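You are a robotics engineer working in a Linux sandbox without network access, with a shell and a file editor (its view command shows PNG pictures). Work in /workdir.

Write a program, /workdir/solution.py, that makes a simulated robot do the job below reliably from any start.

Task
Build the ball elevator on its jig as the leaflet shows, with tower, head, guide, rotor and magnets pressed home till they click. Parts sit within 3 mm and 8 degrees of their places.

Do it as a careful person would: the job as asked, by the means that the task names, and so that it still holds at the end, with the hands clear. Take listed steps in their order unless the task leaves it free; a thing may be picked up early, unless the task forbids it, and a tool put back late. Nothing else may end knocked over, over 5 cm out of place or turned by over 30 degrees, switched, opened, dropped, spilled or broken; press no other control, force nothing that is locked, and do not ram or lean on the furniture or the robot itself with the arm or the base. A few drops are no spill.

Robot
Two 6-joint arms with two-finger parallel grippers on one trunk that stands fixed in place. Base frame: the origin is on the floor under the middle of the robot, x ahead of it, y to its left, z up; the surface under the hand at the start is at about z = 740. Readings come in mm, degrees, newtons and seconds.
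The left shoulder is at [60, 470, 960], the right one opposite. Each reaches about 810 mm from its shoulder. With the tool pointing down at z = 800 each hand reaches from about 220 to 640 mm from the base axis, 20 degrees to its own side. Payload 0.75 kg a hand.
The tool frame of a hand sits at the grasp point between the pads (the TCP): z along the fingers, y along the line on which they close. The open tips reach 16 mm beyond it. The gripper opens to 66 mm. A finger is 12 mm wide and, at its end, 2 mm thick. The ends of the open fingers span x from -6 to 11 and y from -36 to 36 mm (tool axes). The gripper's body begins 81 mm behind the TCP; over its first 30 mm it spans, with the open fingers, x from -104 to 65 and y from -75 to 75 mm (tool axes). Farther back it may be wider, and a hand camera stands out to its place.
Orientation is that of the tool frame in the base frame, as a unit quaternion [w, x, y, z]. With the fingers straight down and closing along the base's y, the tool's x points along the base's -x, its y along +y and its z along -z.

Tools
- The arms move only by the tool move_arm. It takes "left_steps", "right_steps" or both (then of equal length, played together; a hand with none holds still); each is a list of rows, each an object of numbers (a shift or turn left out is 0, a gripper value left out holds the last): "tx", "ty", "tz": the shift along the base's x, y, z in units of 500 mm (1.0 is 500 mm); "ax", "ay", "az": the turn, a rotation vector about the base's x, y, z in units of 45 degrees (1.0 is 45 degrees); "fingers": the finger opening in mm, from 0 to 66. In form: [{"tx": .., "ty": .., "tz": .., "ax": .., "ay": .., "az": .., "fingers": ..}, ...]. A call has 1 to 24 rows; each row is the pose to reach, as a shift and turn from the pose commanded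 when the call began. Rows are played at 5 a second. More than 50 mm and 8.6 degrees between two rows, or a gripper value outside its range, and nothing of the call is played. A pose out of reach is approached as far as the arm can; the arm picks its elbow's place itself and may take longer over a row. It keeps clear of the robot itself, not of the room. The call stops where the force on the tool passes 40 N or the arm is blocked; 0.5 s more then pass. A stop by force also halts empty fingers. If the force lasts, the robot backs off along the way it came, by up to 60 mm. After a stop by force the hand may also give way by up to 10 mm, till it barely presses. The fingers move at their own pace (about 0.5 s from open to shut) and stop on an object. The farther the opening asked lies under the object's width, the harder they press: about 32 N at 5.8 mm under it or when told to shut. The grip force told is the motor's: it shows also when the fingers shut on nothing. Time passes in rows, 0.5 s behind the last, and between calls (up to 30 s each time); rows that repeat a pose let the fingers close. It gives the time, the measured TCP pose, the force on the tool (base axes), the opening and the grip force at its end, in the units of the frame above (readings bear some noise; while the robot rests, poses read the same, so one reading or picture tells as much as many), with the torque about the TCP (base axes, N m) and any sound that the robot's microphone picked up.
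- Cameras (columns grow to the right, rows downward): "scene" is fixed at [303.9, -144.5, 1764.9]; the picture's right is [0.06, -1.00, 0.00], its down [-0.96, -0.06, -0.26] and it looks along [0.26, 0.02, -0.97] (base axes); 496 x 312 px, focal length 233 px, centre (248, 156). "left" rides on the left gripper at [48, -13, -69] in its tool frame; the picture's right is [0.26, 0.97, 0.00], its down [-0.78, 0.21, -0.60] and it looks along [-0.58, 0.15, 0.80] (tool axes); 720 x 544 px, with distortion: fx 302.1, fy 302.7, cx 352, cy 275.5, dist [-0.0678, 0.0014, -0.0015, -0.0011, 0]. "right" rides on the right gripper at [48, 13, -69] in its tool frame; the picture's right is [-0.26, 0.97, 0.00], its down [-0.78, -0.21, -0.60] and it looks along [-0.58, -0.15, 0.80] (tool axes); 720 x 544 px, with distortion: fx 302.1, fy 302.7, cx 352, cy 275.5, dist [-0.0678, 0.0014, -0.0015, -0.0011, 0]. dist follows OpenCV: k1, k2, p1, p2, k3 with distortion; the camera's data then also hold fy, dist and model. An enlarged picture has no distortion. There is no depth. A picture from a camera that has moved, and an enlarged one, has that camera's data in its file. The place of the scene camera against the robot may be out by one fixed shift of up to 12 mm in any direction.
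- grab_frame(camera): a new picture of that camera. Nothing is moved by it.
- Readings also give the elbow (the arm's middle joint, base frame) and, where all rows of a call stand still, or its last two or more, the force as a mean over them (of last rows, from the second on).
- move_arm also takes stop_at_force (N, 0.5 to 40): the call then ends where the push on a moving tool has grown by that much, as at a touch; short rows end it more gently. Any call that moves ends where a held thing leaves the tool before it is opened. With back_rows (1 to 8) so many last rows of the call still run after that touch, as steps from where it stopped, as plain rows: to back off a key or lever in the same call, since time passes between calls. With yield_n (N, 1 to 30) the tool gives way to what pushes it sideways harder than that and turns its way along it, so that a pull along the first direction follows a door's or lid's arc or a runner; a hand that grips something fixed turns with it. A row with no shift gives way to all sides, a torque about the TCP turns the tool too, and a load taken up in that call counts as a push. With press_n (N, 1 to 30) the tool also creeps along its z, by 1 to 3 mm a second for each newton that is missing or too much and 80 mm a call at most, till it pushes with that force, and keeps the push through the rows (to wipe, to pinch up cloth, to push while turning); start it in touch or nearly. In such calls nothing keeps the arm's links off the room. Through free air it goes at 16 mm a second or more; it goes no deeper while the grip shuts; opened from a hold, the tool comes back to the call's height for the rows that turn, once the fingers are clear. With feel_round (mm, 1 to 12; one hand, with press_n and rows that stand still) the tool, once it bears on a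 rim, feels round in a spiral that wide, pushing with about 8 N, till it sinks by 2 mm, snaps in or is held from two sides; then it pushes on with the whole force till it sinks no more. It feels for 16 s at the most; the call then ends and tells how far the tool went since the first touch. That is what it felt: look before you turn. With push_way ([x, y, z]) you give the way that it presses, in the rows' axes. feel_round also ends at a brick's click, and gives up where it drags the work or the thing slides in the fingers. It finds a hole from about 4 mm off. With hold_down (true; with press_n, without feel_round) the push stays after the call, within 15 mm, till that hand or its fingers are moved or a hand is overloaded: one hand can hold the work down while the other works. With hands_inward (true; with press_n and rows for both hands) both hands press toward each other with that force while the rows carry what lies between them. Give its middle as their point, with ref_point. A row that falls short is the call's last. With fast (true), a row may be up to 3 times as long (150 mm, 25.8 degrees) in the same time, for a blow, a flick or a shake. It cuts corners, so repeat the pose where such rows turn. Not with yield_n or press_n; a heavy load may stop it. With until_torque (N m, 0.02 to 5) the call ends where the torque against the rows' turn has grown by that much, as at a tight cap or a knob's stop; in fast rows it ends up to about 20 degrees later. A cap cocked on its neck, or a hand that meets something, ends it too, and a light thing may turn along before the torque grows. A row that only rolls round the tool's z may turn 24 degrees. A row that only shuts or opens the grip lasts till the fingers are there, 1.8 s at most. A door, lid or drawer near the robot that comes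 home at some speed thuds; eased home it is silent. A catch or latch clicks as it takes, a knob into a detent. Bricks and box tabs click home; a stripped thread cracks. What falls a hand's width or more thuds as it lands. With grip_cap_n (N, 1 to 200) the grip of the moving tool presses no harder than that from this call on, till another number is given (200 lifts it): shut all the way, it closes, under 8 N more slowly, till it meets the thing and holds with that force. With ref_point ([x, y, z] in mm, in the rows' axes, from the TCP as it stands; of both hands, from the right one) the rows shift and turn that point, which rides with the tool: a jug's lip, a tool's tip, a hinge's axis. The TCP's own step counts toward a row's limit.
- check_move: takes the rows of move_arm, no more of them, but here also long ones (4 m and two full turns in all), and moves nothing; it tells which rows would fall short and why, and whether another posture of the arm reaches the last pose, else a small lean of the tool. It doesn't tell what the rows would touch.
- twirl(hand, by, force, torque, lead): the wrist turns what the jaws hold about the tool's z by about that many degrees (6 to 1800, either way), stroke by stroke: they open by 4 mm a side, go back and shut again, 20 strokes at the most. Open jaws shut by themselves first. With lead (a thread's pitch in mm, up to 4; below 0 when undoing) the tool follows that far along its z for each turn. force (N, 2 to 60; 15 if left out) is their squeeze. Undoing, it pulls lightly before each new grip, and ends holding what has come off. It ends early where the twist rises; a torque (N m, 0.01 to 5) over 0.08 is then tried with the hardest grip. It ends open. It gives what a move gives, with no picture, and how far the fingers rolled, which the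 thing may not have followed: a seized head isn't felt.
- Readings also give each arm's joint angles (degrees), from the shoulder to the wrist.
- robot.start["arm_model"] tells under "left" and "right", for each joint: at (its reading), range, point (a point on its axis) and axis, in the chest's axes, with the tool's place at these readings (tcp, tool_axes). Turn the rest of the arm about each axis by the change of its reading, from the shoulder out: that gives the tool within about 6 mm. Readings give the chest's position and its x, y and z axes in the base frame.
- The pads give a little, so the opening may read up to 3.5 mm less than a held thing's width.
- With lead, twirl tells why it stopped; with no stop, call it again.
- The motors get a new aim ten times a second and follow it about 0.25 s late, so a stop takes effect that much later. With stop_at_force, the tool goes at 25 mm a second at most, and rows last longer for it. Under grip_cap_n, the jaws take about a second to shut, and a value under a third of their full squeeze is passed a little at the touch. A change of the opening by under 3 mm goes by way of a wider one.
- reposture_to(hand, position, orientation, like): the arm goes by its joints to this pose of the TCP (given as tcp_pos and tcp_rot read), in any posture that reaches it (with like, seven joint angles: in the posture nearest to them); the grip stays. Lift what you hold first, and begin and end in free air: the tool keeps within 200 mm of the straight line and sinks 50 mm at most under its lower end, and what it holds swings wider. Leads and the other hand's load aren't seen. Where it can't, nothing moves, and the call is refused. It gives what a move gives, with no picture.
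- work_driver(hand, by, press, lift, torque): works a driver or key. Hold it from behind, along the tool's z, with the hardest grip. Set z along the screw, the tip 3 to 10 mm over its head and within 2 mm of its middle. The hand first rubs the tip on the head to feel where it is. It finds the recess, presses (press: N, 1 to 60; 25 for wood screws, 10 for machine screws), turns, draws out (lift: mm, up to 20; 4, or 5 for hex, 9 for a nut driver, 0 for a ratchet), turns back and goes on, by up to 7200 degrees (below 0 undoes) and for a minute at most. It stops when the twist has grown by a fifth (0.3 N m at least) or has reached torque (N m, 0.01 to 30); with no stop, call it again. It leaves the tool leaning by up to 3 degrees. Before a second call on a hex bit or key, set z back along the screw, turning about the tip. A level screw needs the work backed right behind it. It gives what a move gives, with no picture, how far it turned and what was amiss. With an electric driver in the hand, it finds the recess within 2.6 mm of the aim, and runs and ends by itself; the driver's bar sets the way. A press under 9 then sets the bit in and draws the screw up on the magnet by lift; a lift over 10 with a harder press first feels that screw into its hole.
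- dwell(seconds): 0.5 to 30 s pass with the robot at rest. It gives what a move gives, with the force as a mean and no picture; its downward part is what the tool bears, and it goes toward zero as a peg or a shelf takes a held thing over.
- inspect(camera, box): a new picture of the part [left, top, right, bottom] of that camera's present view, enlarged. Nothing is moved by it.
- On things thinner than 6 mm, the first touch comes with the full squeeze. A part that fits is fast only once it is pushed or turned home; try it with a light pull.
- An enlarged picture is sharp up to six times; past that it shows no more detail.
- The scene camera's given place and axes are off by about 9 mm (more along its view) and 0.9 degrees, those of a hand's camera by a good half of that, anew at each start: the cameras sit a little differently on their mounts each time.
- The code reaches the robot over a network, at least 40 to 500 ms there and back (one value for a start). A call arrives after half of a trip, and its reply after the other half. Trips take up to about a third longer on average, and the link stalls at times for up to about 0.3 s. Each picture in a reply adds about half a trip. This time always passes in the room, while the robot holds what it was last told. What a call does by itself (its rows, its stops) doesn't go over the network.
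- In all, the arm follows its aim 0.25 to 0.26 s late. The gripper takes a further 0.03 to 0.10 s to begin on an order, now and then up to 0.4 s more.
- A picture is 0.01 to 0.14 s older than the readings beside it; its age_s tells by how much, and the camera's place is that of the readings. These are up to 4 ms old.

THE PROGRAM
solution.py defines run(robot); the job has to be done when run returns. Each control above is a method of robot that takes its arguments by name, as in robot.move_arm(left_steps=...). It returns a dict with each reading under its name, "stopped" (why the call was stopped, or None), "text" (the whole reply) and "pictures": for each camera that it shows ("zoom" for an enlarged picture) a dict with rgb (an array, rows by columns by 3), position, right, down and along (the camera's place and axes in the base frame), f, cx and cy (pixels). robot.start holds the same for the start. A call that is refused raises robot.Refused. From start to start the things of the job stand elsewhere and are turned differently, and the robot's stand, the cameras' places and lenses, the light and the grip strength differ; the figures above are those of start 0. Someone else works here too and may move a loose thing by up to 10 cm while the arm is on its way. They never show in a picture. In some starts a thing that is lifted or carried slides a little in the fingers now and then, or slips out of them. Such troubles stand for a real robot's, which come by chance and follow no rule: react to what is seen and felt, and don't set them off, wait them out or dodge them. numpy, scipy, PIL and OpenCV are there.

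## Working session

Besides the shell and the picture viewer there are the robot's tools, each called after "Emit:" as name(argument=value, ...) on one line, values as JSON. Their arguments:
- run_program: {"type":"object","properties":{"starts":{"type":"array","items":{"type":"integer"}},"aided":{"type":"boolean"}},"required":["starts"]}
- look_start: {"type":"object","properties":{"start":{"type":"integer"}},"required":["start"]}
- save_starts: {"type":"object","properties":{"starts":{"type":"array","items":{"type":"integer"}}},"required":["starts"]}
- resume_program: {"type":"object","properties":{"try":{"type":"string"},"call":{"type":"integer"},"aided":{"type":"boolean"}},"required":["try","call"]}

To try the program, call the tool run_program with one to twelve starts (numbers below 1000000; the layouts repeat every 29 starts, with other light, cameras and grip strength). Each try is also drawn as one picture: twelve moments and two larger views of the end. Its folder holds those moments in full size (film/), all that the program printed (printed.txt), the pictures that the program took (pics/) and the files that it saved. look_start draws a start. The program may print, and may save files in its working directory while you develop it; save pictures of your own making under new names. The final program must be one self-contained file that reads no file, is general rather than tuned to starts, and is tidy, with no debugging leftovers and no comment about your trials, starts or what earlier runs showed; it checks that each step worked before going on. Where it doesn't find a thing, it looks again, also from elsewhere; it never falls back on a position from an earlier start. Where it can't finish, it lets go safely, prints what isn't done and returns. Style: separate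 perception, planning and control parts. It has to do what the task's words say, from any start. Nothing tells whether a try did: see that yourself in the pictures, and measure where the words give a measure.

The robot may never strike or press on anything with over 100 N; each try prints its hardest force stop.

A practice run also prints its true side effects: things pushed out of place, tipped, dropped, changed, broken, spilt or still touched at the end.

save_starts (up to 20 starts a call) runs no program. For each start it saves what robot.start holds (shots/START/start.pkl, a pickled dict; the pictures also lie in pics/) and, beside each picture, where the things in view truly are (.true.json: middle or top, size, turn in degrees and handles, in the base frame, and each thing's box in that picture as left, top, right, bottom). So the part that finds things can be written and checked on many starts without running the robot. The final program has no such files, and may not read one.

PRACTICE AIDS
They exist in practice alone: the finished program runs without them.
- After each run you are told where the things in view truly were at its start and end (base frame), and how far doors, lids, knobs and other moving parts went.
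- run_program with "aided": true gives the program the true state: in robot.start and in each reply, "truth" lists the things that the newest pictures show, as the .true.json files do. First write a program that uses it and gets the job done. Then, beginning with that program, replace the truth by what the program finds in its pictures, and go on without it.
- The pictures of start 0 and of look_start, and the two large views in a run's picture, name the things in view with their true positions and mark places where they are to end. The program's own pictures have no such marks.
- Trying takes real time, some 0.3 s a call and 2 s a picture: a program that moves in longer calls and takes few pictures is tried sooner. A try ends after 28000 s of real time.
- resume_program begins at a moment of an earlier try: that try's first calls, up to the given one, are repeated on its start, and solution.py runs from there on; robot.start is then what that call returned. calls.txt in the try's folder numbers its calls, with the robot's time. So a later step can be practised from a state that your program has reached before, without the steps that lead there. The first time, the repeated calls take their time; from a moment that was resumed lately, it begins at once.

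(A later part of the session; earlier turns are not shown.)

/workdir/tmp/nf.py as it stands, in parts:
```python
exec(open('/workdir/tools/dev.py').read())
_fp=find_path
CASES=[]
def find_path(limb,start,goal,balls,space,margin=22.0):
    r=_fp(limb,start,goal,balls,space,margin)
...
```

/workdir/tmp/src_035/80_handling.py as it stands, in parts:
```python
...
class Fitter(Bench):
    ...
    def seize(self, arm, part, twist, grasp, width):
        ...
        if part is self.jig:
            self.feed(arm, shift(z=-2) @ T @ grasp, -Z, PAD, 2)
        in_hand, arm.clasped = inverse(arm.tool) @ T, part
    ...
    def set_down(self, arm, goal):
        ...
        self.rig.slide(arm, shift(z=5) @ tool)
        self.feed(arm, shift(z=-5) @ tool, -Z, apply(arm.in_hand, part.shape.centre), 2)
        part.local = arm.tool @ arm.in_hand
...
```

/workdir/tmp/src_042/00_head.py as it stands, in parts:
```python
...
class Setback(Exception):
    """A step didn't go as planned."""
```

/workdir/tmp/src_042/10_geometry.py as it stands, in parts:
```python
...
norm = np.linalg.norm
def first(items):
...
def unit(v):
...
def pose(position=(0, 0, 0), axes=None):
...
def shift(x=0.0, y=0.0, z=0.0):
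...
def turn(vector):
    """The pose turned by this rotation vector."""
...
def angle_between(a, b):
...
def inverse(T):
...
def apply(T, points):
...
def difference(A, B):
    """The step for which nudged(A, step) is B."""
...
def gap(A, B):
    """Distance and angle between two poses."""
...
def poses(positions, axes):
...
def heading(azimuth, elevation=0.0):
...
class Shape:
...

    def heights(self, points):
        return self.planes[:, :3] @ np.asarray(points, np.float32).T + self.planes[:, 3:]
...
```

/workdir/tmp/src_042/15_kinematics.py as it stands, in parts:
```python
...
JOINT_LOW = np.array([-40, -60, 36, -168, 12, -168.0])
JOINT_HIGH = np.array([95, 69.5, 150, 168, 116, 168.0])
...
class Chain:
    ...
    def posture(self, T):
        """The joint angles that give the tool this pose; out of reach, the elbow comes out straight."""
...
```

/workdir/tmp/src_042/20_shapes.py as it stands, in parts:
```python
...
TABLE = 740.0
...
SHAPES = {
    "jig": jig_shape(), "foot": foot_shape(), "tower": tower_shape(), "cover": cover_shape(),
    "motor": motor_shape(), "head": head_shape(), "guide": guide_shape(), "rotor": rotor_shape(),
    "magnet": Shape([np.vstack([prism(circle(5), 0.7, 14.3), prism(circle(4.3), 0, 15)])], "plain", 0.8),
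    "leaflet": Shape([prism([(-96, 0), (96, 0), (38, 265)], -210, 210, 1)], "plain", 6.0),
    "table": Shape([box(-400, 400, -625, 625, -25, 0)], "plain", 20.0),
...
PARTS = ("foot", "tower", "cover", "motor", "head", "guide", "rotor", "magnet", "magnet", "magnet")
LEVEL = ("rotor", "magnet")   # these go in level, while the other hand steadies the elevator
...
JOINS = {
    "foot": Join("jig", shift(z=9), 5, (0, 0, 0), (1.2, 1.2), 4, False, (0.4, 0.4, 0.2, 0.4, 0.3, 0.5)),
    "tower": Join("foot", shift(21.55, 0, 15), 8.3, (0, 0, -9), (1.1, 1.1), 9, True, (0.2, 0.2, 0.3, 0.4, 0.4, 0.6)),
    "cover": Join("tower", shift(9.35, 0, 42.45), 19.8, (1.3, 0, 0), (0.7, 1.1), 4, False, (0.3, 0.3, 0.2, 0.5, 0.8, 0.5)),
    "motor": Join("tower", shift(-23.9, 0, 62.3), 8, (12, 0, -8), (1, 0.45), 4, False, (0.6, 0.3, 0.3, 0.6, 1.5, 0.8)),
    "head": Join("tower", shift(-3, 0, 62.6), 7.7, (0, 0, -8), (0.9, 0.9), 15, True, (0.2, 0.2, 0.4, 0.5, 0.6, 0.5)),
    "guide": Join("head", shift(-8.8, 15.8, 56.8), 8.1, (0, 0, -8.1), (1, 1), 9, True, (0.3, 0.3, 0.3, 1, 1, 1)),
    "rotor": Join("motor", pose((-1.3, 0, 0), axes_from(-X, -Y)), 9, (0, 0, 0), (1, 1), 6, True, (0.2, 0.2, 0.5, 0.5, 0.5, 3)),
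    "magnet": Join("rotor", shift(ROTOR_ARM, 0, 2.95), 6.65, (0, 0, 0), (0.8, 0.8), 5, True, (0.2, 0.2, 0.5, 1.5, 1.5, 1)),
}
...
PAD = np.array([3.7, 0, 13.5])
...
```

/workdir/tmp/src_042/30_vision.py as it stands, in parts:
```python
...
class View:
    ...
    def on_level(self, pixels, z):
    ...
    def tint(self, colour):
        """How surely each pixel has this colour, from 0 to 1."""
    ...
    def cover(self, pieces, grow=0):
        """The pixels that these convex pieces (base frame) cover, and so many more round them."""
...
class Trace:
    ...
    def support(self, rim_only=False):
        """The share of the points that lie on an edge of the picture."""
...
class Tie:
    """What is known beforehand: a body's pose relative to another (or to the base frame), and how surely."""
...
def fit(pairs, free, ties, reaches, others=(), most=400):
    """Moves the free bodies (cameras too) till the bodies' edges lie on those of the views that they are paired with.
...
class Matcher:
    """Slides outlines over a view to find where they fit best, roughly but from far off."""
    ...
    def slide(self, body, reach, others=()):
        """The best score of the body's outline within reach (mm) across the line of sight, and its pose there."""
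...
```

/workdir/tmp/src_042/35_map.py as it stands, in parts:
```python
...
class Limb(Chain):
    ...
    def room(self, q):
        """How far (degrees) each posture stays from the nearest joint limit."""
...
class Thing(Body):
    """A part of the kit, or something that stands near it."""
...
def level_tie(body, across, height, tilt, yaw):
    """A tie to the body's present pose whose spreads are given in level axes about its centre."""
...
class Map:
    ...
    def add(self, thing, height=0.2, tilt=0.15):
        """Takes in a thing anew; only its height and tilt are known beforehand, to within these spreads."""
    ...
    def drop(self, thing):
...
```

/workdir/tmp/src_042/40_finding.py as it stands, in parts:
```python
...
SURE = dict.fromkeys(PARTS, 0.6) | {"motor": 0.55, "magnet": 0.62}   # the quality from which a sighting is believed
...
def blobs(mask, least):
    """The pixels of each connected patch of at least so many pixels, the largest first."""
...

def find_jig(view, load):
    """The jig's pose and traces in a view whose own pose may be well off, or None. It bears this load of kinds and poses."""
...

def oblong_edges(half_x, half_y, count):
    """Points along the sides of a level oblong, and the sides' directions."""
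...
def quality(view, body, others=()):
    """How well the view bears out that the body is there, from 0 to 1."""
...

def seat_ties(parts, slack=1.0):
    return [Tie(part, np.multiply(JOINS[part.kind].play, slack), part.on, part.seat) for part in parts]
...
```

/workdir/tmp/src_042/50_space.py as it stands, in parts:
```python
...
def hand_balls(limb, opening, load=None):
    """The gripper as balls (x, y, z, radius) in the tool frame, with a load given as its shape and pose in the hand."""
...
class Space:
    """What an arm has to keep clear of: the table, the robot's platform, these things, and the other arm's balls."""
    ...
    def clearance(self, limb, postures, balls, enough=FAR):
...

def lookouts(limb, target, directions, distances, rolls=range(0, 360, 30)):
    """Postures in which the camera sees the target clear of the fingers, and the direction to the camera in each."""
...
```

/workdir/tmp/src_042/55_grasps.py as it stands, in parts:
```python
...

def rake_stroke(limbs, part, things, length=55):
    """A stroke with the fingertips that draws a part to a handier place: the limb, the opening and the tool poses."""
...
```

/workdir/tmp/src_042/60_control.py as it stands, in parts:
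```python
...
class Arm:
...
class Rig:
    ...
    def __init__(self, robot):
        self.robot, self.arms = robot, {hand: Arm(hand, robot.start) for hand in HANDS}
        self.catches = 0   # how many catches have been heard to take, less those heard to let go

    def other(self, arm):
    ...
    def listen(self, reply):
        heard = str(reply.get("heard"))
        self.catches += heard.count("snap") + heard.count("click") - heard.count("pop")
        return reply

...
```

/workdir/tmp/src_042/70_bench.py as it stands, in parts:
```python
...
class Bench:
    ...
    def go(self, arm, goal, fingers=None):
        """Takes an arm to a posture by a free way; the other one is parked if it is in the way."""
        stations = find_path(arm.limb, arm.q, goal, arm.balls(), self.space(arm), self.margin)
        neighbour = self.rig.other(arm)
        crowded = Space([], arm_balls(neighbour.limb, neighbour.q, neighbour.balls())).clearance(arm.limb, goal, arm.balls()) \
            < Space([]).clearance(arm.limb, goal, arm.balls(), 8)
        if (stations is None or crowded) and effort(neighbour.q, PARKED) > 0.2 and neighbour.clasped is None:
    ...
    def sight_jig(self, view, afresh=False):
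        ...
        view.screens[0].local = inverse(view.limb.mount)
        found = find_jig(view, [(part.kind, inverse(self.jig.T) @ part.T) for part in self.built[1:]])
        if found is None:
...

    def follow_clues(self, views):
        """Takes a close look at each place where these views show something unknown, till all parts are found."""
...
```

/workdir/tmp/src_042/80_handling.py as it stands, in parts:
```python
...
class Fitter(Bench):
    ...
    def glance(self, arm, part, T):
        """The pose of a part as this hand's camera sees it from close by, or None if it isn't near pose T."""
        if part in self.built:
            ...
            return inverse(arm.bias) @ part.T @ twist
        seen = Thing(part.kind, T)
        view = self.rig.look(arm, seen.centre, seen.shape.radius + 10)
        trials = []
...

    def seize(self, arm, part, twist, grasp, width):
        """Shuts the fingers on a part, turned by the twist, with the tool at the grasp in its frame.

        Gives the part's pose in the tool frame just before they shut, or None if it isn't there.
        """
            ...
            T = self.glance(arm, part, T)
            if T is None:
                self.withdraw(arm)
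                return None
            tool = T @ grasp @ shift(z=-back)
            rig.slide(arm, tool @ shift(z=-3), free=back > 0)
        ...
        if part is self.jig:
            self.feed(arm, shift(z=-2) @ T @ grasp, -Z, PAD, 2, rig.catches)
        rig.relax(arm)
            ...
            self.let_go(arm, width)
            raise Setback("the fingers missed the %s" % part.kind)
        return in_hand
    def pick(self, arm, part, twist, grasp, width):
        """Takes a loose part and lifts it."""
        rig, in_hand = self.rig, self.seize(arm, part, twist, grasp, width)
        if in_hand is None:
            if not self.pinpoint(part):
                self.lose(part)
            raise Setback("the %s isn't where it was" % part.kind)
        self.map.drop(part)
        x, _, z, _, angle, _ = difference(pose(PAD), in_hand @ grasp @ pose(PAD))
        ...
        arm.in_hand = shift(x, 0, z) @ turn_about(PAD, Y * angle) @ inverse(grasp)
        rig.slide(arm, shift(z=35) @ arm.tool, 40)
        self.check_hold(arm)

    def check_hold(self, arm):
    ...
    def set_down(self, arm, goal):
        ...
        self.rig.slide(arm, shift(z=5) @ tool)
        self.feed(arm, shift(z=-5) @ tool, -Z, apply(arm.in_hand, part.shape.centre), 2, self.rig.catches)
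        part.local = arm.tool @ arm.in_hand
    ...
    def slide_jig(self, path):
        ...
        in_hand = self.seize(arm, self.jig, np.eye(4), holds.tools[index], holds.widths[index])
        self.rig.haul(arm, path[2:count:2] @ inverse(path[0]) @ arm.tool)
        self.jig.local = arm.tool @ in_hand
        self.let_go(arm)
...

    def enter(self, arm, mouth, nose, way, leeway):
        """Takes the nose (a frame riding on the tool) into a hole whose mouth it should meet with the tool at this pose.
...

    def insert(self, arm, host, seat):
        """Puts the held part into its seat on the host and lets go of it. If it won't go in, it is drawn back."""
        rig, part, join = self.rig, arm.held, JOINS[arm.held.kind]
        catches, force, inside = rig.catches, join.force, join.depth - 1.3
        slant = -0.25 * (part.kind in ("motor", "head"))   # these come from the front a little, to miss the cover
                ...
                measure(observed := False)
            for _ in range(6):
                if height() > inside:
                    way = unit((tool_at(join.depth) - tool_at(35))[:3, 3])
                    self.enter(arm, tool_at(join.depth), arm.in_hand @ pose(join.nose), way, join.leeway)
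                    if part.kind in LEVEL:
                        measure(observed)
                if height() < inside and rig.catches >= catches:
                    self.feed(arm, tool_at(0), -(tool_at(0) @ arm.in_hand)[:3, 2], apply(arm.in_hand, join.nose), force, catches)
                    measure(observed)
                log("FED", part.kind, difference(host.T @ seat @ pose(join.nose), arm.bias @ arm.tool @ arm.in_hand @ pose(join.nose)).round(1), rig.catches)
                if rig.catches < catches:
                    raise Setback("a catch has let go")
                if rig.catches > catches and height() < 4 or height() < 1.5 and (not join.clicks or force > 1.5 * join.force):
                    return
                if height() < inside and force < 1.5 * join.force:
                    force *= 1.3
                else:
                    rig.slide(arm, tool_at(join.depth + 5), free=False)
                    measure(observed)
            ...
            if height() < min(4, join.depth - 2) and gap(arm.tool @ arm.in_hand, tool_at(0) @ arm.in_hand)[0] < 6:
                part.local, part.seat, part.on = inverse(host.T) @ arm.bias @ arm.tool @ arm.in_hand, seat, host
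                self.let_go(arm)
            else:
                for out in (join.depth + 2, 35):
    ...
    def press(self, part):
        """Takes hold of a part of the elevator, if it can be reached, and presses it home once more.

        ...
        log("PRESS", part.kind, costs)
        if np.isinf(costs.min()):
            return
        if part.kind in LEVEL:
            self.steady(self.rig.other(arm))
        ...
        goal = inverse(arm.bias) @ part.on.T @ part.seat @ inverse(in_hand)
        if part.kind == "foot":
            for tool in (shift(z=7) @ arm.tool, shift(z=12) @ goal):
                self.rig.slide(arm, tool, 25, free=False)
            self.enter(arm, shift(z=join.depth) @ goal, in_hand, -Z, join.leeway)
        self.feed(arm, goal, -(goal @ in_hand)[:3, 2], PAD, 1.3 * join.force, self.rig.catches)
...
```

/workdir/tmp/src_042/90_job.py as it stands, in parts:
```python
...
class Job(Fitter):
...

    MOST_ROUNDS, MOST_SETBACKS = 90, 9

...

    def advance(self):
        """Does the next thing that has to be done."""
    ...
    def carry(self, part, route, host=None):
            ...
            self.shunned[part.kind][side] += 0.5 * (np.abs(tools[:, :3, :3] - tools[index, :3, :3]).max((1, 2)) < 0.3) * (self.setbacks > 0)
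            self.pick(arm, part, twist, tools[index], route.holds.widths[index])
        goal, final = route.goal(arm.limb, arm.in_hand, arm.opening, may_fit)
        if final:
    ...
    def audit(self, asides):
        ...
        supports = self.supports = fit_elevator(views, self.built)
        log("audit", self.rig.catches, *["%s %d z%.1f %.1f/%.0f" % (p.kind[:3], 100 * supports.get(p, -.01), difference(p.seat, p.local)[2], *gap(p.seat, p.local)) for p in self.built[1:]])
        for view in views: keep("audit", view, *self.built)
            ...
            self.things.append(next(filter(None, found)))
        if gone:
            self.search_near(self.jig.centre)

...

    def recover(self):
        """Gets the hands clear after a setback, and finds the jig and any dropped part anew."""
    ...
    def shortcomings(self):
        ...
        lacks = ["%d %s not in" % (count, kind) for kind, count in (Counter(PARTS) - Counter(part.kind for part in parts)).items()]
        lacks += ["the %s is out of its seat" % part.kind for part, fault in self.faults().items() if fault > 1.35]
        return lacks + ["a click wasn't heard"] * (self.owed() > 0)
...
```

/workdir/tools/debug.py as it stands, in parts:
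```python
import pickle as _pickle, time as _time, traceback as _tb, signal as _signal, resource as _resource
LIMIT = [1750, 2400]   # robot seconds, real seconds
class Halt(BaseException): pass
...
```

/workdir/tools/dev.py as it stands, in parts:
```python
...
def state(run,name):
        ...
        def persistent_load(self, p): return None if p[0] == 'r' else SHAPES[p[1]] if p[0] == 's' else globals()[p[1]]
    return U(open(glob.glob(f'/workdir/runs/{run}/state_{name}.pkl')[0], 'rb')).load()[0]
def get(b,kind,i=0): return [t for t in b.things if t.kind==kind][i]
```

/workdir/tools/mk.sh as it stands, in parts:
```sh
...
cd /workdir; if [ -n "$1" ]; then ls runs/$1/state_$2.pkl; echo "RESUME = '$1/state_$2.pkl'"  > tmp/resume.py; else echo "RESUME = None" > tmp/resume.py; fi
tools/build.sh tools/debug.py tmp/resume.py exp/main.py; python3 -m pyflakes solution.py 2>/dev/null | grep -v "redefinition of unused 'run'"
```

```bash
cd /workdir && cat > tmp/e1.py <<'EOF'
exec(open('tools/ed.py').read())
ed('00', '''    """A step didn't go as planned."""
''', '''    """A step didn't go as planned."""


class Missed(Setback):
    """A part wasn't where the hand came to take it."""
''')
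ed('20', '(1.3, 0, 0), (0.7, 1.1), 4', '(1.3, 0, 0), (0.55, 1.1), 4',
   '(0, 0, -8.1), (1, 1), 9, True', '(0, 0, -8.1), (1, 1), 6, True',
   '(1, 1), 6, True, (0.2, 0.2, 0.5, 0.5', '(1, 1), 5, True, (0.2, 0.2, 0.5, 0.5',
   '(0.8, 0.8), 5, True', '(0.8, 0.8), 3.5, True')
ed('40', ('def find_jig', 'def oblong_edges'), '''def jig_guesses(view):
    """Rough poses of the jig, two by two, from the blue patches alone and together."""
    patches = blobs(cv2.morphologyEx(np.uint8(view.tint("blue") > 0.4), cv2.MORPH_CLOSE, np.ones((5, 5))), 500)[:3]
    for pixels in patches + [np.vstack(patches[:count]) for count in range(2, len(patches) + 1)]:
        rim = cv2.convexHull(np.int32(pixels))[:, 0]
        centre, sides, angle = cv2.minAreaRect(np.float32(view.on_level(rim, TABLE + 12)[:, :2]))
        size = np.sqrt(sides[0] * sides[1] / (153 * 113))
        if 0.8 < size < 1.25:
            place = view.eye + (np.r_[centre, TABLE + 12] - view.eye) / size - 12 * Z
            yield [pose(place) @ turn(Z * (angle + 90 * (sides[0] < sides[1]) + half_turn)) for half_turn in (0, 180)]


def find_jig(view, built):
    """The jig's pose and traces in a view whose own pose may be well off, or None. What is built on it may be known."""
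    for rough in [*jig_guesses(view), *([known.T] for known in built[:1])]:
        trials = []
        for T in rough:
            jig = Thing("jig", T)
            riders = [Thing(part.kind, inverse(built[0].T) @ part.T, jig) for part in built[1:]]
            traces, _ = fit([(view, jig)], [jig], [Tie(jig, (30, 8))], (14, 10, 6, 4, 2.5, 1.5, 1), riders, 150)
            trials.append((traces[0].support() + sum(quality(view, rider, riders) for rider in riders), jig.T, traces))
        _, T, traces = max(trials, key=first)
        whole_enough = len(traces[0]) > (0.25 if built[1:] else 0.6) * traces[0].whole
        log("   try jig", "%.2f/%.2f" % (traces[0].support(), len(traces[0]) / max(1, traces[0].whole)))
        if traces[0].support() > 0.7 and whole_enough and angle_between(T[:3, 2], Z) < 10:
            return T, traces
    return None


''')
ed('50', ('def find_path', 'def lookouts'), '''def way_out(limb, q, balls, space):
    """The posture to which a short shift takes the tool through the most open space."""
    tool, ways = limb.tool(q), heading(np.arange(0, 360, 30), np.array([[0], [35], [70]])).reshape(-1, 1, 3)
    postures = limb.posture(poses(tool[:3, 3] + ways * np.array([[6], [15], [30], [55]]), tool[:3, :3]))
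    openness = np.log(np.maximum(space.clearance(limb, postures.reshape(-1, 6), balls, 80), 0.1)).reshape(len(ways), -1)
    usable = (limb.room(postures).min(1) > min(-4, limb.room(q) - 1)) & (np.abs(postures - q).max((1, 2)) < 35)
    return postures[usable][openness[usable].sum(1).argmax(), -1] if usable.any() else q


def find_path(limb, start, goal, balls, space, margin=22.0):
    """Stations of a free way between two postures, or None.

    It tries the direct way, then ever longer ones. The clearance has to grow from what the ends have to the margin.
    """
    ends = np.minimum(space.clearance(limb, [start, goal], balls, margin), margin) - 1.5
    tips = limb.tool(np.array([start, goal]))[:, :3, 3]

    def free(stations):
        path = joined(stations, 10)
        away = norm(limb.tool(path)[:, None, :3, 3] - tips, axis=-1)
        needed = np.minimum((ends + min(0.2, margin / 110) * away).min(1), margin - 1)
        return all((space.clearance(limb, path[k::4], balls, margin) >= needed[k::4]).all() for k in range(min(4, len(path))))

    def raised(q, by):
        return np.clip(q + np.multiply(by, (0, -1, 0.3, 0, 0, 0)), JOINT_LOW - 6, JOINT_HIGH + 6)

    def departures(q):
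        return [lead + [raised(lead[-1], by)] * (by > 0)
                for lead in ([q], [q, way_out(limb, q, balls, space)]) for by in (0, 6, 14, 25, 40)]

    if free([start, goal]):
        return [start, goal]
    outward, homeward, chance = departures(start), departures(goal), np.random.default_rng(0)
    ways = sorted((out + home[::-1] for out in outward for home in homeward),
                  key=lambda way: effort(np.array(way[1:]), np.array(way[:-1])).sum())
    for out, home in chance.integers(len(outward), size=(60, 2)):
        between = start + (goal - start) * chance.uniform(0, 1, 6)
        between[[1, 2, 4]] = chance.uniform((-35, 80, 30), (10, 120, 85))
        ways.append(outward[out] + [between] + homeward[home][::-1])
    return next(filter(free, ways), None)


''')
ed('60', '''        self.catches = 0   # how many catches have been heard to take, less those heard to let go
''', '''        self.snaps, self.pops = 0, 0   # how many catches have been heard to take, and to let go
        self.time = robot.start["t"]

    @property
    def sounds(self):
        return self.snaps + self.pops
''',
'''        self.catches += heard.count("snap") + heard.count("click") - heard.count("pop")
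''', '''        self.snaps, self.pops = self.snaps + heard.count("snap") + heard.count("click"), self.pops + heard.count("pop")
        self.time = reply.get("t", self.time)
''')
ed('70', '''            stations = find_path(arm.limb, arm.q, goal, arm.balls(), self.space(arm), self.margin)
        if stations is None:
''', '''            stations = find_path(arm.limb, arm.q, goal, arm.balls(), self.space(arm), self.margin)
        stations = stations or find_path(arm.limb, arm.q, goal, arm.balls(), self.space(arm), 0.45 * self.margin)
        if stations is None:
''',
'find_jig(view, [(part.kind, inverse(self.jig.T) @ part.T) for part in self.built[1:]])', 'find_jig(view, self.built)')
ed('80', ('        seen = Thing(part.kind, T)\n', '    def seize'), '''        view = self.rig.look(arm, apply(T, part.shape.centre), part.shape.radius + 12)
        score, seen = find_near(view, part.kind, T, self.near(part))
        log("   glance", part.kind, score, apply(seen - T, part.shape.centre), gap(T, seen)[1])
        keep("glance", view, Thing(part.kind, seen))
        if score < SURE[part.kind] - 0.1:
            self.withdraw(arm)
            raise Missed("the %s isn't where it was" % part.kind)
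        return seen

''',
'''as this hand's camera sees it from close by, or None if it isn't near pose T."""''', '''as this hand's camera sees it from close by; it is expected near pose T."""''',
'''just before they shut, or None if it isn't there.''', '''just before they shut.''',
'''            if T is None:
                self.withdraw(arm)
                return None
''', '',
'-Z, PAD, 2, rig.catches)', '-Z, PAD, 2)',
'raise Setback("the fingers missed', 'raise Missed("the fingers missed',
('        """Takes a loose part and lifts it."""', '        self.map.drop(part)'), '''        """Takes a loose part and lifts it, and tells whether it did. A part that has been moved is found anew instead."""
        try:
            in_hand = self.seize(arm, part, twist, grasp, width)
        except Missed:
            log("MISSED", part.kind)
            self.find_again(part)
            return False
''',
'''        rig.slide(arm, shift(z=35) @ arm.tool, 40)
        self.check_hold(arm)
''', '''        self.rig.slide(arm, shift(z=35) @ arm.tool, 40)
        self.check_hold(arm)
        return True
''',
'part.shape.centre), 2, self.rig.catches)', 'part.shape.centre), 2)',
'''        if not self.pinpoint(part):
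            self.lose(part)

    def rake''', '''        self.find_again(part)

    def rake''',
'''        self.rig.haul(arm, path[2:count:2] @ inverse(path[0]) @ arm.tool)
''', '''        with suppress(Setback):
            self.rig.haul(arm, path[2:count:2] @ inverse(path[0]) @ arm.tool)
''',
('    def enter', '    def insert'), '''    def enter(self, arm, mouth, nose, way, hole):
        """Takes the nose (a frame riding on the tool) into a hole whose mouth it should meet with the tool at this pose.

        Where it lands on the rim instead, it is lifted and tried where the hole is then likeliest to be.
        """
        def landing():
            return difference(mouth @ nose, arm.tool @ nose)[:3]

        def over():
            log("   try e", str(landing().round(1).tolist()).replace(" ", "").replace("0.", ".")[1:-1])
            return landing()[2] < -1.5 or rig.sounds > sounds

        rig, sounds = self.rig, self.rig.sounds
        for _ in range(3):
            target = mouth @ nose @ shift(*hole.likeliest()) @ inverse(nose)
            rig.settle(arm, pose(-2.5 * way) @ target, way, np.r_[0.6 * hole.leeway + 0.1, 2, 1.5, 1.5, 1.5], nose, 5)
            to_go = ((target - arm.tool) @ nose)[:3, 3]
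            if norm(to_go - 2.5 * way) > 2.2:
                break
            rig.nudge(arm, to_go + way)
            if over():
                return
            rig.nudge(arm, 1.5 * way)
            for force in hole.pushes:
                if over():
                    return
                rig.ease({arm: arm.bearing_aim(pose(2 * way) @ arm.tool, way, force * way, (arm.tool @ nose)[:3, 3])})
            if over():
                return
            hole.missed_at(landing()[:2])
        rig.relax(arm)

    def feed(self, arm, goal, way, nose, most):
        """Pushes the nose (tool frame) this way till a catch is heard, or it passes the goal or withstands so many N.

        The tool isn't turned meanwhile, since a turn would carry it aside. A hand that steadies the elevator pushes back.
        """
        rig, holder, sounds = self.rig, self.rig.other(arm), self.rig.sounds
        goal = pose(apply(goal, nose) - apply(arm.tool, nose)) @ arm.tool
        steadied = holder.clasped is not None
        stand, force, counter, trim = holder.tool, 0.0, 0.0, np.zeros(3)
        lever = steadied * (apply(goal, nose)[2] - TABLE - 9) / (apply(stand, PAD)[2] - TABLE - 9)
        short = (apply(goal, nose) - apply(arm.tool, nose)) @ way
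        for _ in range(40):
            ahead = (apply(arm.tool, nose) - apply(goal, nose)) @ way + (1.5 if short < 9 else 3)
            aims = {arm: arm.bearing_aim(pose(way * ahead + trim) @ goal, way, force * way, apply(arm.tool, nose))}
            if steadied:
                aims[holder] = holder.bearing_aim(stand, 0 * way, -(lever * force + counter) * way - 4 * Z, apply(stand, PAD))
            rig.ease(aims)
            given = (apply(holder.tool, PAD) - apply(stand, PAD)) @ way
            aside = np.cross(way, np.cross(apply(goal, nose) - apply(arm.tool, nose), way))
            trim = np.clip(trim + 0.6 * unit(aside) * max(norm(aside) - 0.6, 0), -2.5, 2.5)
            counter = np.clip(counter + 0.6 * given, -3, 5)
            before, short = short, (apply(goal, nose) - apply(arm.tool, nose)) @ way + lever * given
            log("   try", "%.0fN" % force, "%.1f/%.1f%s" % (short, norm(aside), "/%.1f" % given if steadied else ""))
            if rig.sounds > sounds or short < -3 or norm(aside) > 4 or force >= most and before - short < 0.3:
                break
            force = np.clip(force + (2 + force / 5 if before - short < 0.5 else -1.0 * (before - short > 2)), 0, most)
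        rig.relax(*aims)

''',
('        catches, force, inside = ', '        def height'), '''        hole, force, inside, catches = Hole(join), join.force, join.depth - 1.3, rig.snaps - rig.pops

        def tool_at(height):
            return inverse(arm.bias) @ host.T @ seat @ approach(part.kind, height) @ inverse(arm.in_hand)

''',
('            for _ in range(6):', '                if height() < inside and force'), '''            for _ in range(6):
                snaps, pops = rig.snaps, rig.pops
                if height() > inside:
                    way = unit((tool_at(join.depth) - tool_at(join.depth + 2))[:3, 3])
                    self.enter(arm, tool_at(join.depth), arm.in_hand @ pose(join.nose), way, hole)
                    if part.kind in LEVEL:
                        measure(observed)
                if height() < inside and rig.sounds == snaps + pops:
                    self.feed(arm, tool_at(0), -(tool_at(0) @ arm.in_hand)[:3, 2], apply(arm.in_hand, join.nose), force)
                    measure(observed)
                log("FED", part.kind, difference(host.T @ seat @ pose(join.nose), arm.bias @ arm.tool @ arm.in_hand @ pose(join.nose)).round(1), rig.snaps, rig.pops)
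                if height() < 4 and rig.snaps - rig.pops > catches:
                    return
                if height() < 1.5 and (rig.snaps > snaps or not join.clicks or force > 1.5 * join.force):
                    return
                if rig.pops > pops and part.kind in LEVEL:
                    raise Setback("a catch has let go")
''',
'''                part.local, part.seat, part.on = inverse(host.T) @ arm.bias @ arm.tool @ arm.in_hand, seat, host
''', '''                part.local, part.seat, part.on = inverse(host.T) @ arm.bias @ arm.tool @ arm.in_hand, seat, host
                rig.relax(arm)
''',
'''if it can be reached, and presses it home once more.''', '''and presses it home once more; tells whether it could be reached.''',
'''        if np.isinf(costs.min()):
            return
''', '''        if np.isinf(costs.min()):
            return False
''',
('            self.enter(arm, shift(z=join.depth) @ goal, in_hand', None), '''            self.enter(arm, shift(z=join.depth) @ goal, in_hand, way, Hole(join))
        elif norm(np.cross(way, to_go)) > 1.5:
            self.rig.slide(arm, pose(-way * max(0, to_go @ way)) @ goal, 15, free=False)
        self.feed(arm, goal, way, PAD, 1.3 * join.force)
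        part.local = inverse(part.on.T) @ arm.bias @ arm.tool @ in_hand
        for each in (arm, self.rig.other(arm)):
            if each.clasped:
                self.let_go(each)
        return True
''',
'''        if part.kind == "foot":
            for tool''', '''        way, to_go = -(goal @ in_hand)[:3, 2], apply(goal, PAD) - apply(arm.tool, PAD)
        if part.kind == "foot":
            for tool''')
ed('55', '''def rake_stroke(''', '''def approach(kind, height):
    """A part's pose against its seat as it comes in; motor and head come from the front a little, to miss the cover."""
    ahead = np.interp(height - JOINS[kind].depth, (-1.3, 2.5, 6, 27), (0, 0.95, 4.5, 7)) * (kind in ("motor", "head"))
    return shift(-ahead, 0, height)


class Hole:
    """Where a join's hole is likely to be, against where it is seen, and the pushes (N) with which it is tried."""

    SPOTS = np.array(list(itertools.product(np.linspace(-2.2, 2.2, 23), repeat=2)))

    def __init__(self, join):
        self.leeway, self.pushes = np.array(join.leeway), np.arange(2, 0.6 * join.force + 1, 3)
        self.belief = (1 + np.sum(self.SPOTS ** 2, axis=1) / 0.8) ** -2

    def chances(self, spot):
        return np.exp(-np.sum(((self.SPOTS - spot) / self.leeway) ** 4, axis=1))

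    def likeliest(self):
        return max(self.SPOTS, key=lambda spot: self.belief @ self.chances(spot))

    def missed_at(self, spot):
        self.belief *= 1 - 0.7 * self.chances(spot)


def rake_stroke(''')
ed('70', '''    def follow_clues(''', '''    def find_again(self, part):
        if not self.pinpoint(part):
            self.lose(part)

    def follow_clues(''')
ed('90', ('    MOST_ROUNDS', '    def advance'), '''    MOST_ROUNDS, MOST_SETBACKS, MOST_SECONDS = 120, 10, 4200

    def __init__(self, robot):
        super().__init__(robot)
        self.site, self.sited, self.finished = None, False, False
        self.setbacks, self.unsettled = 0, False
        self.shunned = {kind: np.zeros((2, len(grasps(kind).costs))) for kind in PARTS}
        self.pressed, self.supports = Counter(), {}
        self.caught, self.pops_reckoned = set(), 0   # the parts whose catches are known to hold

    def build(self):
        for _ in range(self.MOST_ROUNDS):
            save(self, _STATE["calls"])
            try:
                self.advance()
            except (Setback, self.rig.robot.Refused) as setback:
                print("Starting a step over:", setback)
                log("SETBACK", setback)
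                self.setbacks, self.unsettled = self.setbacks + 1, True
            if self.finished:
                return
            if self.setbacks > self.MOST_SETBACKS or self.rig.time > self.MOST_SECONDS:
                break
        raise Setback("too many steps had to be done over")

''',
'''            self.pick(arm, part, twist, tools[index], route.holds.widths[index])
''', '''            if not self.pick(arm, part, twist, tools[index], route.holds.widths[index]):
                self.setbacks += 1
                return
''',
'log("audit", self.rig.catches,', 'log("audit", self.rig.snaps - self.rig.pops,',
('        if gone:\n            self.search_near', '    def recover'), '''        self.reckon_clicks()
        if gone:
            self.search_near(self.jig.centre)

    def reckon_clicks(self):
        """After a pop every catch is in doubt, till the clicks add up again or each part has been pressed once more."""
        rig, clicking = self.rig, {part for part in self.built[1:] if JOINS[part.kind].clicks}
        if rig.pops > self.pops_reckoned:
            self.caught, self.pops_reckoned = set(), rig.pops
        if rig.snaps - rig.pops >= len(clicking) or clicking <= self.caught:
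            self.caught, rig.snaps = clicking, rig.pops + len(clicking)

    def in_doubt(self, part):
        return JOINS[part.kind].clicks and part not in self.caught

    def fault(self, part):
        """How far a part is seen to stand out of its seat, where 1 is as much as is let pass."""
        x, y, out, *turned = difference(part.seat, part.local)
        shut_in = part.kind in ("motor", "cover") and any(other.kind == "head" for other in self.built)
        if shut_in or out < -2.5 or self.supports.get(part, 0) < 0.5:
            return 0.0
        return max(norm((x, y, max(out, 0))) / 2.2, norm(turned) / (3 if part.kind in ("foot", "tower", "head") else 6.5))

    def loose_parts(self):
        """The parts that stand out of their seats or whose catches are in doubt, the worst first."""
        loose = [part for part in self.built[1:] if self.pressed[part] < 3 and (self.fault(part) > 1 or self.in_doubt(part))]
        return sorted(loose, key=lambda part: self.pressed[part] - self.fault(part) - JOINS[part.kind].force / 15
                      - 10 * (part.kind == "foot"))

    def mend(self, part):
        carried = [arm.held for arm in self.arms if arm.held]
        if carried:
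            return self.carry(carried[0], Route(self.limbs, carried[0], None, self.lying))
        self.pressed[part] += 1
        if self.press(part):
            self.caught |= {part, part.on} if part.kind == "head" else {part}
        self.audit((0,))
        if not any(self.fault(each) > 1 or self.in_doubt(each) for each in self.built[1:]):
            self.pressed.clear()

''',
('        lacks += ["the %s is out', '\n\ndef run'), '''        lacks += ["the %s is out of its seat" % part.kind for part in parts if self.fault(part) > 1.35]
        return lacks + ["the %s wasn't heard to click" % part.kind for part in parts if self.in_doubt(part)]
''')
ed('tools/debug.py','LIMIT = [1750, 2400]','LIMIT = [2700, 3300]')
EOF
python3 tmp/e1.py && grep -n "catches" src/*.py | grep -v '"""' ; export OMP_NUM_THREADS=1; time timeout 200 python3 tmp/nf.py
```

```text
src/60_control.py:105:        self.snaps, self.pops = 0, 0   # how many catches have been heard to take, and to let go
src/80_handling.py:270:        hole, force, inside, catches = Hole(join), join.force, join.depth - 1.3, rig.snaps - rig.pops
src/80_handling.py:303:                if height() < 4 and rig.snaps - rig.pops > catches:
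src/90_job.py:18:        self.caught, self.pops_reckoned = set(), 0   # the parts whose catches are known to hold
042_start0 488 [array([ 59.,  38., 113., 164.,  47., -54.]), array([  8., -17., 101.,   0.,  89.,  -0.])]
Stop()
042_start2 905 [array([  8., -18., 101.,  -0.,  89.,  -0.]), array([ 52.,  63.,  39., -41.,  55., -61.])]
Stop()
042_start7 679 [array([34., 44., 70., 55., 58., 71.]), array([  8.,  30.,  99.,  65.,  73., -26.])]Traceback (most recent call last):
  File "/workdir/tmp/nf.py", line 22, in <module>
    try: j.advance()
         ~~~~~~~~~^^
  File "/workdir/src/90_job.py", line 46, in advance
    elif loose := self.loose_parts():
                  ~~~~~~~~~~~~~~~~^^
  File "/workdir/src/90_job.py", line 168, in loose_parts
    loose = [part for part in self.built[1:] if self.pressed[part] < 3 and (self.fault(part) > 1 or self.in_doubt(part))]
                                                                                                    ~~~~~~~~~~~~~^^^^^^
  File "/workdir/src/90_job.py", line 156, in in_doubt
    return JOINS[part.kind].clicks and part not in self.caught
                                                   ^^^^^^^^^^^
AttributeError: 'Job' object has no attribute 'caught'

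real	0m1.324s
user	0m1.012s
sys	0m0.089s
```

```bash
cd /workdir && cat > tmp/e2.py <<'EOF'
exec(open('tools/ed.py').read())
ed('40','def seat_ties(', '''def find_near(view, kind, T, others):
    """The quality and pose of a part that one close view shows near pose T.

    Such a view tells little of how far away a small part is, so that follows mostly from the height that it had.
    """
    shape, trials = SHAPES[kind], []
    centre = apply(T, shape.centre)
    _, slid = Matcher(view, shape.colour, 0.6 * view.f / norm(centre - view.eye)).slide(Thing(kind, T), 10, others)
    ray = apply(slid, shape.centre) - view.eye
    slid = pose(ray / ray[2] * apply(T - slid, shape.centre)[2]) @ slid
    for start, reaches, handicap in ((T, (2, 1.2, 0.7), 0), (T, (5, 3.5, 2, 1.2, 0.7), 0), (slid, (2, 1.2, 0.7), 0.08)):
        part = Thing(kind, start)
        fit([(view, part)], [part], [level_tie(part, 2, 0.7, shape.radius / 60, 2)], reaches, others, 150)
        trials.append((quality(view, part, others) - handicap, part))
    score, part = max(trials, key=first)
    ray, weights = part.centre - view.eye, np.array([2, 2, 0.7]) ** -2.0
    farther = ray @ (weights * (centre - part.centre)) / (ray @ (weights * ray) + (shape.radius / 0.2) ** 2)
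    return score, pose(farther * ray) @ part.T


def seat_ties(''')
ed('tools/dev.py', "    return U(open(glob.glob(f'/workdir/runs/{run}/state_{name}.pkl')[0], 'rb')).load()[0]", """    j=U(open(glob.glob(f'/workdir/runs/{run}/state_{name}.pkl')[0], 'rb')).load()[0]
    if not hasattr(j,'caught'): j.caught,j.pops_reckoned,j.rig.snaps,j.rig.pops,j.rig.time=set(j.built),0,j.rig.catches,0,0
    return j""")
EOF
python3 tmp/e2.py; export OMP_NUM_THREADS=1; time timeout 200 python3 tmp/nf.py
cat > tmp/gl.py <<'EOF'
exec(open('/workdir/tools/dev.py').read())
rng=np.random.default_rng(1)
for r in ('042_start2','042_start5','042_start1'):
  for k in kept(r)['kept']:
    if k['tag']=='glance':
        v=kview(k);kind,T=k['bodies'][0];c=SHAPES[kind].centre;o=[]
        t=time.time()
        for d in (0,3,7):
            s,S=find_near(v,kind,pose(d*heading(rng.uniform(0,360)))@T,[]);o+=[s,apply(S-T,c).round(1)]
        log(r[-2:],k['call'],kind,*o,(time.time()-t)/3)
EOF
timeout 500 python3 tmp/gl.py | awk 'NR%2==1'
```

```text
042_start0 488 [array([ 59.,  38., 113., 164.,  47., -54.]), array([  8., -17., 101.,   0.,  89.,  -0.])]
Stop()
042_start2 905 [array([  8., -18., 101.,  -0.,  89.,  -0.]), array([ 52.,  63.,  39., -41.,  55., -61.])]
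Stop()
042_start7 679 [array([34., 44., 70., 55., 58., 71.]), array([  8.,  30.,  99.,  65.,  73., -26.])]
SET DOWN [394.78 159.1  744.  ]
Stop()
042_start2 769 [array([  8., -17., 100.,  -0.,  90.,  -1.]), array([60., 48., 69.,  1., 33., -0.])]
Stop()
042_start7 664 [array([ 49.,  40.,  80., -20.,  67., 118.]), array([  8., -18., 103.,  -0.,  88.,  -0.])]
SET DOWN [394.78 159.1  744.  ]
Stop()
t2 251 foot 0.95 [-0. -0.  0.] 0.95 [-0. -0.  0.] 0.95 [ 0.   0.  -0.1] 0.12
t2 307 tower 0.89 [-0. -0.  0.] 0.89 [ 0.  0. -0.] 0.81 [-0.1 -0.2  0.1] 0.11
t2 354 cover 0.99 [-0. -0.  0.] 0.99 [-0.  -0.   0.1] 0.99 [ 0. -0. -0.] 0.08
t2 383 cover 0.97 [-0.  0.  0.] 0.97 [-0.1  0.1  0.2] 0.89 [ 0.1 -0.2 -0.4] 0.08
t2 437 motor 0.82 [ 0. -0. -0.] 0.81 [ 0.  -0.1 -0.2] 0.73 [ 0.  -0.1 -0.1] 0.09
t2 488 motor 0.83 [ 0. -0. -0.] 0.83 [0.  0.1 0.1] 0.75 [ 0.  -0.2 -0.3] 0.08
t2 533 head 0.90 [-0.   0.1  0. ] 0.90 [-0.   0.1  0.1] 0.82 [-0.   0.1  0.1] 0.09
t2 623 guide 0.94 [ 0.  0. -0.] 0.94 [ 0.   0.  -0.1] 0.94 [ 0.  -0.   0.1] 0.06
t2 651 guide 0.93 [-0.  0.  0.] 0.93 [-0. -0.  0.] 0.85 [-0.  -0.   0.1] 0.06
t2 682 guide 0.83 [ 0.  -0.1  0. ] 0.83 [ 0. -0.  0.] 0.83 [ 0.6 -1.3  0.5] 0.06
t2 727 rotor 0.91 [ 0. -0.  0.] 0.91 [0. 0. 0.] 0.91 [-0.  -0.  -0.1] 0.16
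t2 757 rotor 0.93 [ 0.  0. -0.] 0.93 [-0.  -0.   0.1] 0.93 [-0.1 -0.1  0.1] 0.15
t2 848 magnet 0.92 [-0.  0.  0.] 0.92 [-0.6  0.3  0.4] 0.84 [-0.7  0.4  0.5] 0.04
t2 881 magnet 0.02 [-2.5 -2.2 -0.2] 0.02 [ 0.4 -2.3 -0.3] 0.03 [-4.2 -4.1 -0.2] 0.04
t5 176 foot 0.97 [0. 0. 0.] 0.97 [ 0. -0. -0.] 0.97 [ 0.  -0.  -0.1] 0.07
t5 221 tower 0.86 [ 0.  0. -0.] 0.78 [ 0.  0. -0.] 0.31 [ 1.5 -2.1 -0.3] 0.07
t5 249 tower 0.87 [0. 0. 0.] 0.79 [0. 0. 0.] 0.44 [ 0.5 -0.2  0. ] 0.08
t5 296 cover 0.96 [ 0.  0. -0.] 0.96 [-0.2 -0.   0.1] 0.88 [ 0.2  0.  -0.2] 0.09
t5 578 motor 0.87 [ 0. -0.  0.] 0.87 [ 0. -0. -0.] 0.79 [0. 0. 0.] 0.07
t5 648 head 0.92 [-0.1 -0.   0. ] 0.92 [-0. -0.  0.] 0.41 [ 0.9 -1.2  0. ] 0.08
t5 738 guide 0.93 [0. 0. 0.] 0.93 [-0. -0. -0.] 0.93 [-0.2 -0.4 -0.4] 0.09
t5 770 guide 0.77 [-0. -0.  0.] 0.77 [ 0.1  0.4 -0.2] 0.78 [ 0.3  0.9 -0.3] 0.09
t5 800 guide 0.68 [-0.  0.  0.] 0.68 [ 0. -0.  0.] 0.60 [ 0.  -0.   0.1] 0.08
t5 859 rotor 0.67 [-0. -0. -0.] 0.82 [-0.3  0.  -0.4] 0.67 [ 0. -0. -0.] 0.14
t5 962 magnet 0.92 [-0. -0.  0.] 0.84 [-0. -0.  0.] 0.84 [ 0.  0. -0.] 0.06
t5 1031 magnet 0.92 [-0. -0. -0.] 0.92 [-0.1  0.  -0.1] 0.84 [-0.1  0.  -0.2] 0.06
t5 1113 magnet 0.91 [-0. -0. -0.] 0.91 [-0. -0. -0.] 0.83 [0.  0.  0.1] 0.04
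t1 376 foot 0.92 [ 0. -0.  0.] 0.92 [-0. -0. -0.] 0.84 [-0. -0. -0.] 0.09
t1 422 tower 0.89 [ 0. -0. -0.] 0.89 [ 0. -0. -0.] 0.81 [ 0.  -0.1 -0.1] 0.09
t1 475 cover 0.96 [-0.  0.  0.] 0.96 [-0.1  0.   0.1] 0.96 [ 0.2 -0.  -0.3] 0.08
t1 511 cover 0.97 [ 0. -0. -0.] 0.97 [-0.   0.   0.1] 0.89 [-0.   0.1  0.3] 0.07
t1 565 motor 0.85 [-0.  0.  0.] 0.85 [-0.   0.4 -0.2] 0.85 [ 0.  -0.7  0.3] 0.06
t1 643 head 0.83 [-0. -0. -0.] 0.83 [ 0. -0.  0.] 0.75 [ 0.1 -0.   0.2] 0.06
t1 703 guide 0.87 [-0.  0.  0.] 0.87 [-0.2  0.2  0.1] 0.87 [-0.2  0.2  0.1] 0.06
t1 735 guide 0.89 [0. 0. 0.] 0.89 [-0.1 -0.  -0.1] 0.90 [-0.3 -0.2 -0.3] 0.06
t1 782 rotor 0.82 [-0. -0. -0.] 0.82 [ 0. -0. -0.] 0.74 [-0. -0. -0.] 0.11
real	0m3.280s
user	0m2.895s
sys	0m0.380s
```

```bash
cd /workdir && export OMP_NUM_THREADS=1 && cat > tmp/cl.py <<'EOF'
exec(open('/workdir/tools/dev.py').read())
j=state('042_start12',1006)
for kind in ('foot','tower','cover','motor','head','guide','rotor','magnet'):
    part=[p for p in j.built if p.kind==kind][0];order=list(JOINS)
    sp=Space([t for t in j.lying if t not in j.built or t.kind=='jig' or order.index(t.kind)<order.index(kind)])
    H=grasps(kind);T=part.on.T@part.seat;limb=j.limbs[0]
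    c,tw=hold_costs(limb,kind,H,T,T[:3,2],sp);c=c+np.where(H.costs<3,H.costs/2,np.inf)
    print(kind,np.isfinite(c).sum());seen=set()
    for i in np.argsort(c):
        if not np.isfinite(c[i]): break
        tool=T@tw[i]@H.tools[i];cl=sp.clearance(limb,limb.posture(tool),hand_balls(limb,min(66,H.widths[i]+6)),8)[0]
        key=(tuple(apply(H.tools[i],PAD).round()),round(cl))
        if key not in seen: seen.add(key);print('   %.1f cl %.1f'%(c[i],cl),apply(H.tools[i],PAD),H.tools[i][:3,2])
EOF
timeout 300 python3 tmp/cl.py; grep -E "PICK guide|SET DOWN|FED guide|route guide" runs/042_start{1,2,3,5,7,12,16}/log.txt | cut -c10-130 | grep -v "SET DOWN"
```

```text
foot 3
   2.5 cl 1.0 [ 5.  0. 10.] [ 0.5   0.   -0.87]
   3.3 cl 0.5 [ 5.  0. 10.] [ 0.64  0.   -0.77]
tower 14
   1.0 cl 8.0 [ 0.  0. 36.] [ 0.64  0.   -0.77]
   1.1 cl 8.0 [ 0.  0. 50.] [ 0.64  0.   -0.77]
cover 9
   1.3 cl 3.9 [ 4.7  0.  28.7] [ 0.77  0.   -0.64]
   2.1 cl 2.9 [ 4.7  0.  28.7] [ 0.98  0.   -0.17]
motor 24
   1.1 cl 4.2 [5. 0. 4.] [ 0.64  0.   -0.77]
   1.4 cl 2.9 [4. 0. 1.] [ 0.64  0.   -0.77]
   1.7 cl 3.7 [4. 0. 1.] [ 0.94  0.   -0.34]
   1.8 cl 2.0 [4. 0. 1.] [ 0.5   0.   -0.87]
   2.4 cl 2.6 [5. 0. 4.] [1. 0. 0.]
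head 13
   0.9 cl 8.0 [-3.   4.  51.5] [ 0.77  0.   -0.64]
guide 35
   1.5 cl 2.5 [-1.  -0.8  7. ] [ 0.64  0.   -0.77]
   1.5 cl 3.0 [-1.  -0.8  7. ] [ 0.5   0.   -0.87]
   2.9 cl 5.5 [-20.   -5.5   6.6] [1. 0. 0.]
   2.9 cl 5.5 [-20.   -5.5   6.6] [1. 0. 0.]
   2.9 cl 4.7 [-20.   -5.5   6.6] [0.98 0.17 0.  ]
   2.9 cl 8.0 [-24.2 -13.3   6.6] [0.98 0.17 0.  ]
   2.9 cl 6.6 [-24.2 -13.3   6.6] [0.64 0.77 0.  ]
   3.3 cl 2.4 [-20.   -5.5   6.6] [0.64 0.77 0.  ]
   3.3 cl 3.9 [-20.   -5.5   6.6] [0.94 0.34 0.  ]
   3.3 cl 2.4 [-20.   -5.5   6.6] [0.64 0.77 0.  ]
   3.6 cl 2.8 [-20.   -5.5   6.6] [0.77 0.64 0.  ]
   3.7 cl 2.8 [-20.   -5.5   6.6] [0.77 0.64 0.  ]
   5.1 cl 2.4 [-24.2 -13.3   6.6] [-0.  1.  0.]
   5.6 cl 0.6 [-24.2 -13.3   6.6] [0. 1. 0.]
rotor 20
   0.9 cl 8.0 [ 0.  0. 17.] [-0.38  0.66 -0.64]
   1.0 cl 6.6 [ 0.  0. 17.] [-0.43  0.75 -0.5 ]
magnet 14
   2.0 cl 2.6 [ 0.   0.  13.2] [-0.5   0.   -0.87]
   2.1 cl 2.1 [ 0.   0.  13.2] [-0.64  0.   -0.77]
   2.1 cl 1.4 [ 0.  0. 12.] [-0.5   0.   -0.87]
   2.4 cl 1.5 [ 0.   0.  13.2] [-0.87  0.   -0.5 ]
   3.2 cl 0.5 [ 0.  0. 12.] [0.64 0.   0.77]
   3.5 cl 0.5 [ 0.   0.  13.2] [0.64 0.   0.77]
start1/log.txt: 697  1183  107    route guide 2.93 1.47 inf best [0.71  inf] [1.2  1.97]
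start1/log.txt: 697  1183  107 PICK guide left [ 0.17  0.   -0.98] [0. 1. 0.] 13.30
start1/log.txt: 728  1237  109    route guide 2.75 1.55 1.20 best [1.55  inf] [1.2  1.97]
start1/log.txt: 728  1237  109 PICK guide left [ 0.5   0.   -0.87] [0. 1. 0.] 13.30
start1/log.txt: 767  1290  111 FED guide [-0.1 -0.1  0.1 -0.2  0.1 -0.5] 3
start2/log.txt: 619  1076   91    route guide 8.49 4.46 inf best [ inf 4.46] [1.21 0.68]
start2/log.txt: 619  1076   91 PICK guide right [-0.62  0.79 -0.  ] [0.79 0.62 0.  ] 52.50
start2/log.txt: 647  1134   94    route guide 4.13 2.12 inf best [ inf 1.74] [1.21 0.68]
start2/log.txt: 647  1134   95 PICK guide right [-0.64  0.77  0.  ] [ 0.  0. -1.] 13.20
start2/log.txt: 678  1195   97    route guide 5.17 2.17 3.00 best [ inf 1.54] [1.21 0.68]
start2/log.txt: 678  1195   97 PICK guide right [0.77 0.64 0.  ] [0. 0. 1.] 13.20
start2/log.txt: 718  1252   99 FED guide [ 0.3  0.3  0.2  0.4 -0.6  0.4] 3
start3/log.txt: 842  1451   95    route guide 2.57 0.99 1.59 best [0.51  inf] [1.41 1.  ]
start3/log.txt: 842  1451   95 PICK guide left [ 0.5   0.   -0.87] [0. 1. 0.] 13.30
start3/log.txt: 883  1520   97 FED guide [ 1.1  0.9  7.7  0.4 -0.3 -0.1] 2
start3/log.txt: 909  1550   99 FED guide [ 0.3 -0.1  0.   0.   0.1  0.2] 3
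start5/log.txt: 732  1080   82    route guide 2.95 1.48 inf best [1.48  inf] [1.15 1.48]
start5/log.txt: 732  1080   82 PICK guide left [-1.  0. -0.] [0. 1. 0.] 13.30
start5/log.txt: 763  1127   84    route guide 8.27 3.27 5.00 best [1.42  inf] [1.15 1.48]
start5/log.txt: 763  1127   84 PICK guide left [0. 1. 0.] [0. 0. 1.] 13.20
start5/log.txt: 794  1181   87    route guide 4.70 1.80 2.91 best [1.57  inf] [1.15 1.48]
start5/log.txt: 794  1181   87 PICK guide left [0.34 0.94 0.  ] [ 0.  0. -1.] 13.20
start5/log.txt: 845  1247   90 FED guide [-0.3 -0.2  0.1  0.2  0.1  0.6] 3
start7/log.txt: 525   874   88    route guide 8.57 4.42 inf best [4.42  inf] [2.79 0.77]
start7/log.txt: 525   874   88 PICK guide left [-0.62  0.79  0.  ] [-0.79 -0.62  0.  ] 52.50
start7/log.txt: 558   937   90    route guide 6.84 3.42 3.42 best [1.67 2.11] [2.79 0.78]
start7/log.txt: 558   937   90 PICK guide right [-0.  1.  0.] [ 0.  0. -1.] 13.20
start7/log.txt: 598  1002   92 FED guide [-1.6  0.7 10.8  0.8  0.2  0.1] 2
start7/log.txt: 617  1025   92 FED guide [-0.8  0.3 10.9  0.8  0.2  0.1] 2
start7/log.txt: 641  1049   94 FED guide [-0.4 -0.1 -0.2  0.2  0.1  0.4] 3
start12/log.txt: 588   989   94    route guide 7.84 3.65 4.18 best [2.3 inf] [1.73 0.83]
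start12/log.txt: 588   989   94 PICK guide left [-0.  1.  0.] [ 0.  0. -1.] 13.20
start12/log.txt: 618  1040  105    route guide 4.81 1.88 2.94 best [1.58  inf] [1.73 0.83]
start12/log.txt: 618  1040  105 PICK guide left [0.5  0.87 0.  ] [ 0.  0. -1.] 13.20
start12/log.txt: 666  1113  108 FED guide [-0.4 -0.1  0.   0.1  0.1  0.9] 2
start12/log.txt: 673  1118  108 FED guide [-0.5 -0.1 -0.  -0.  -0.   0.8] 2
start12/log.txt: 680  1123  109 FED guide [-0.4 -0.   0.   0.1 -0.1  0.8] 1
```

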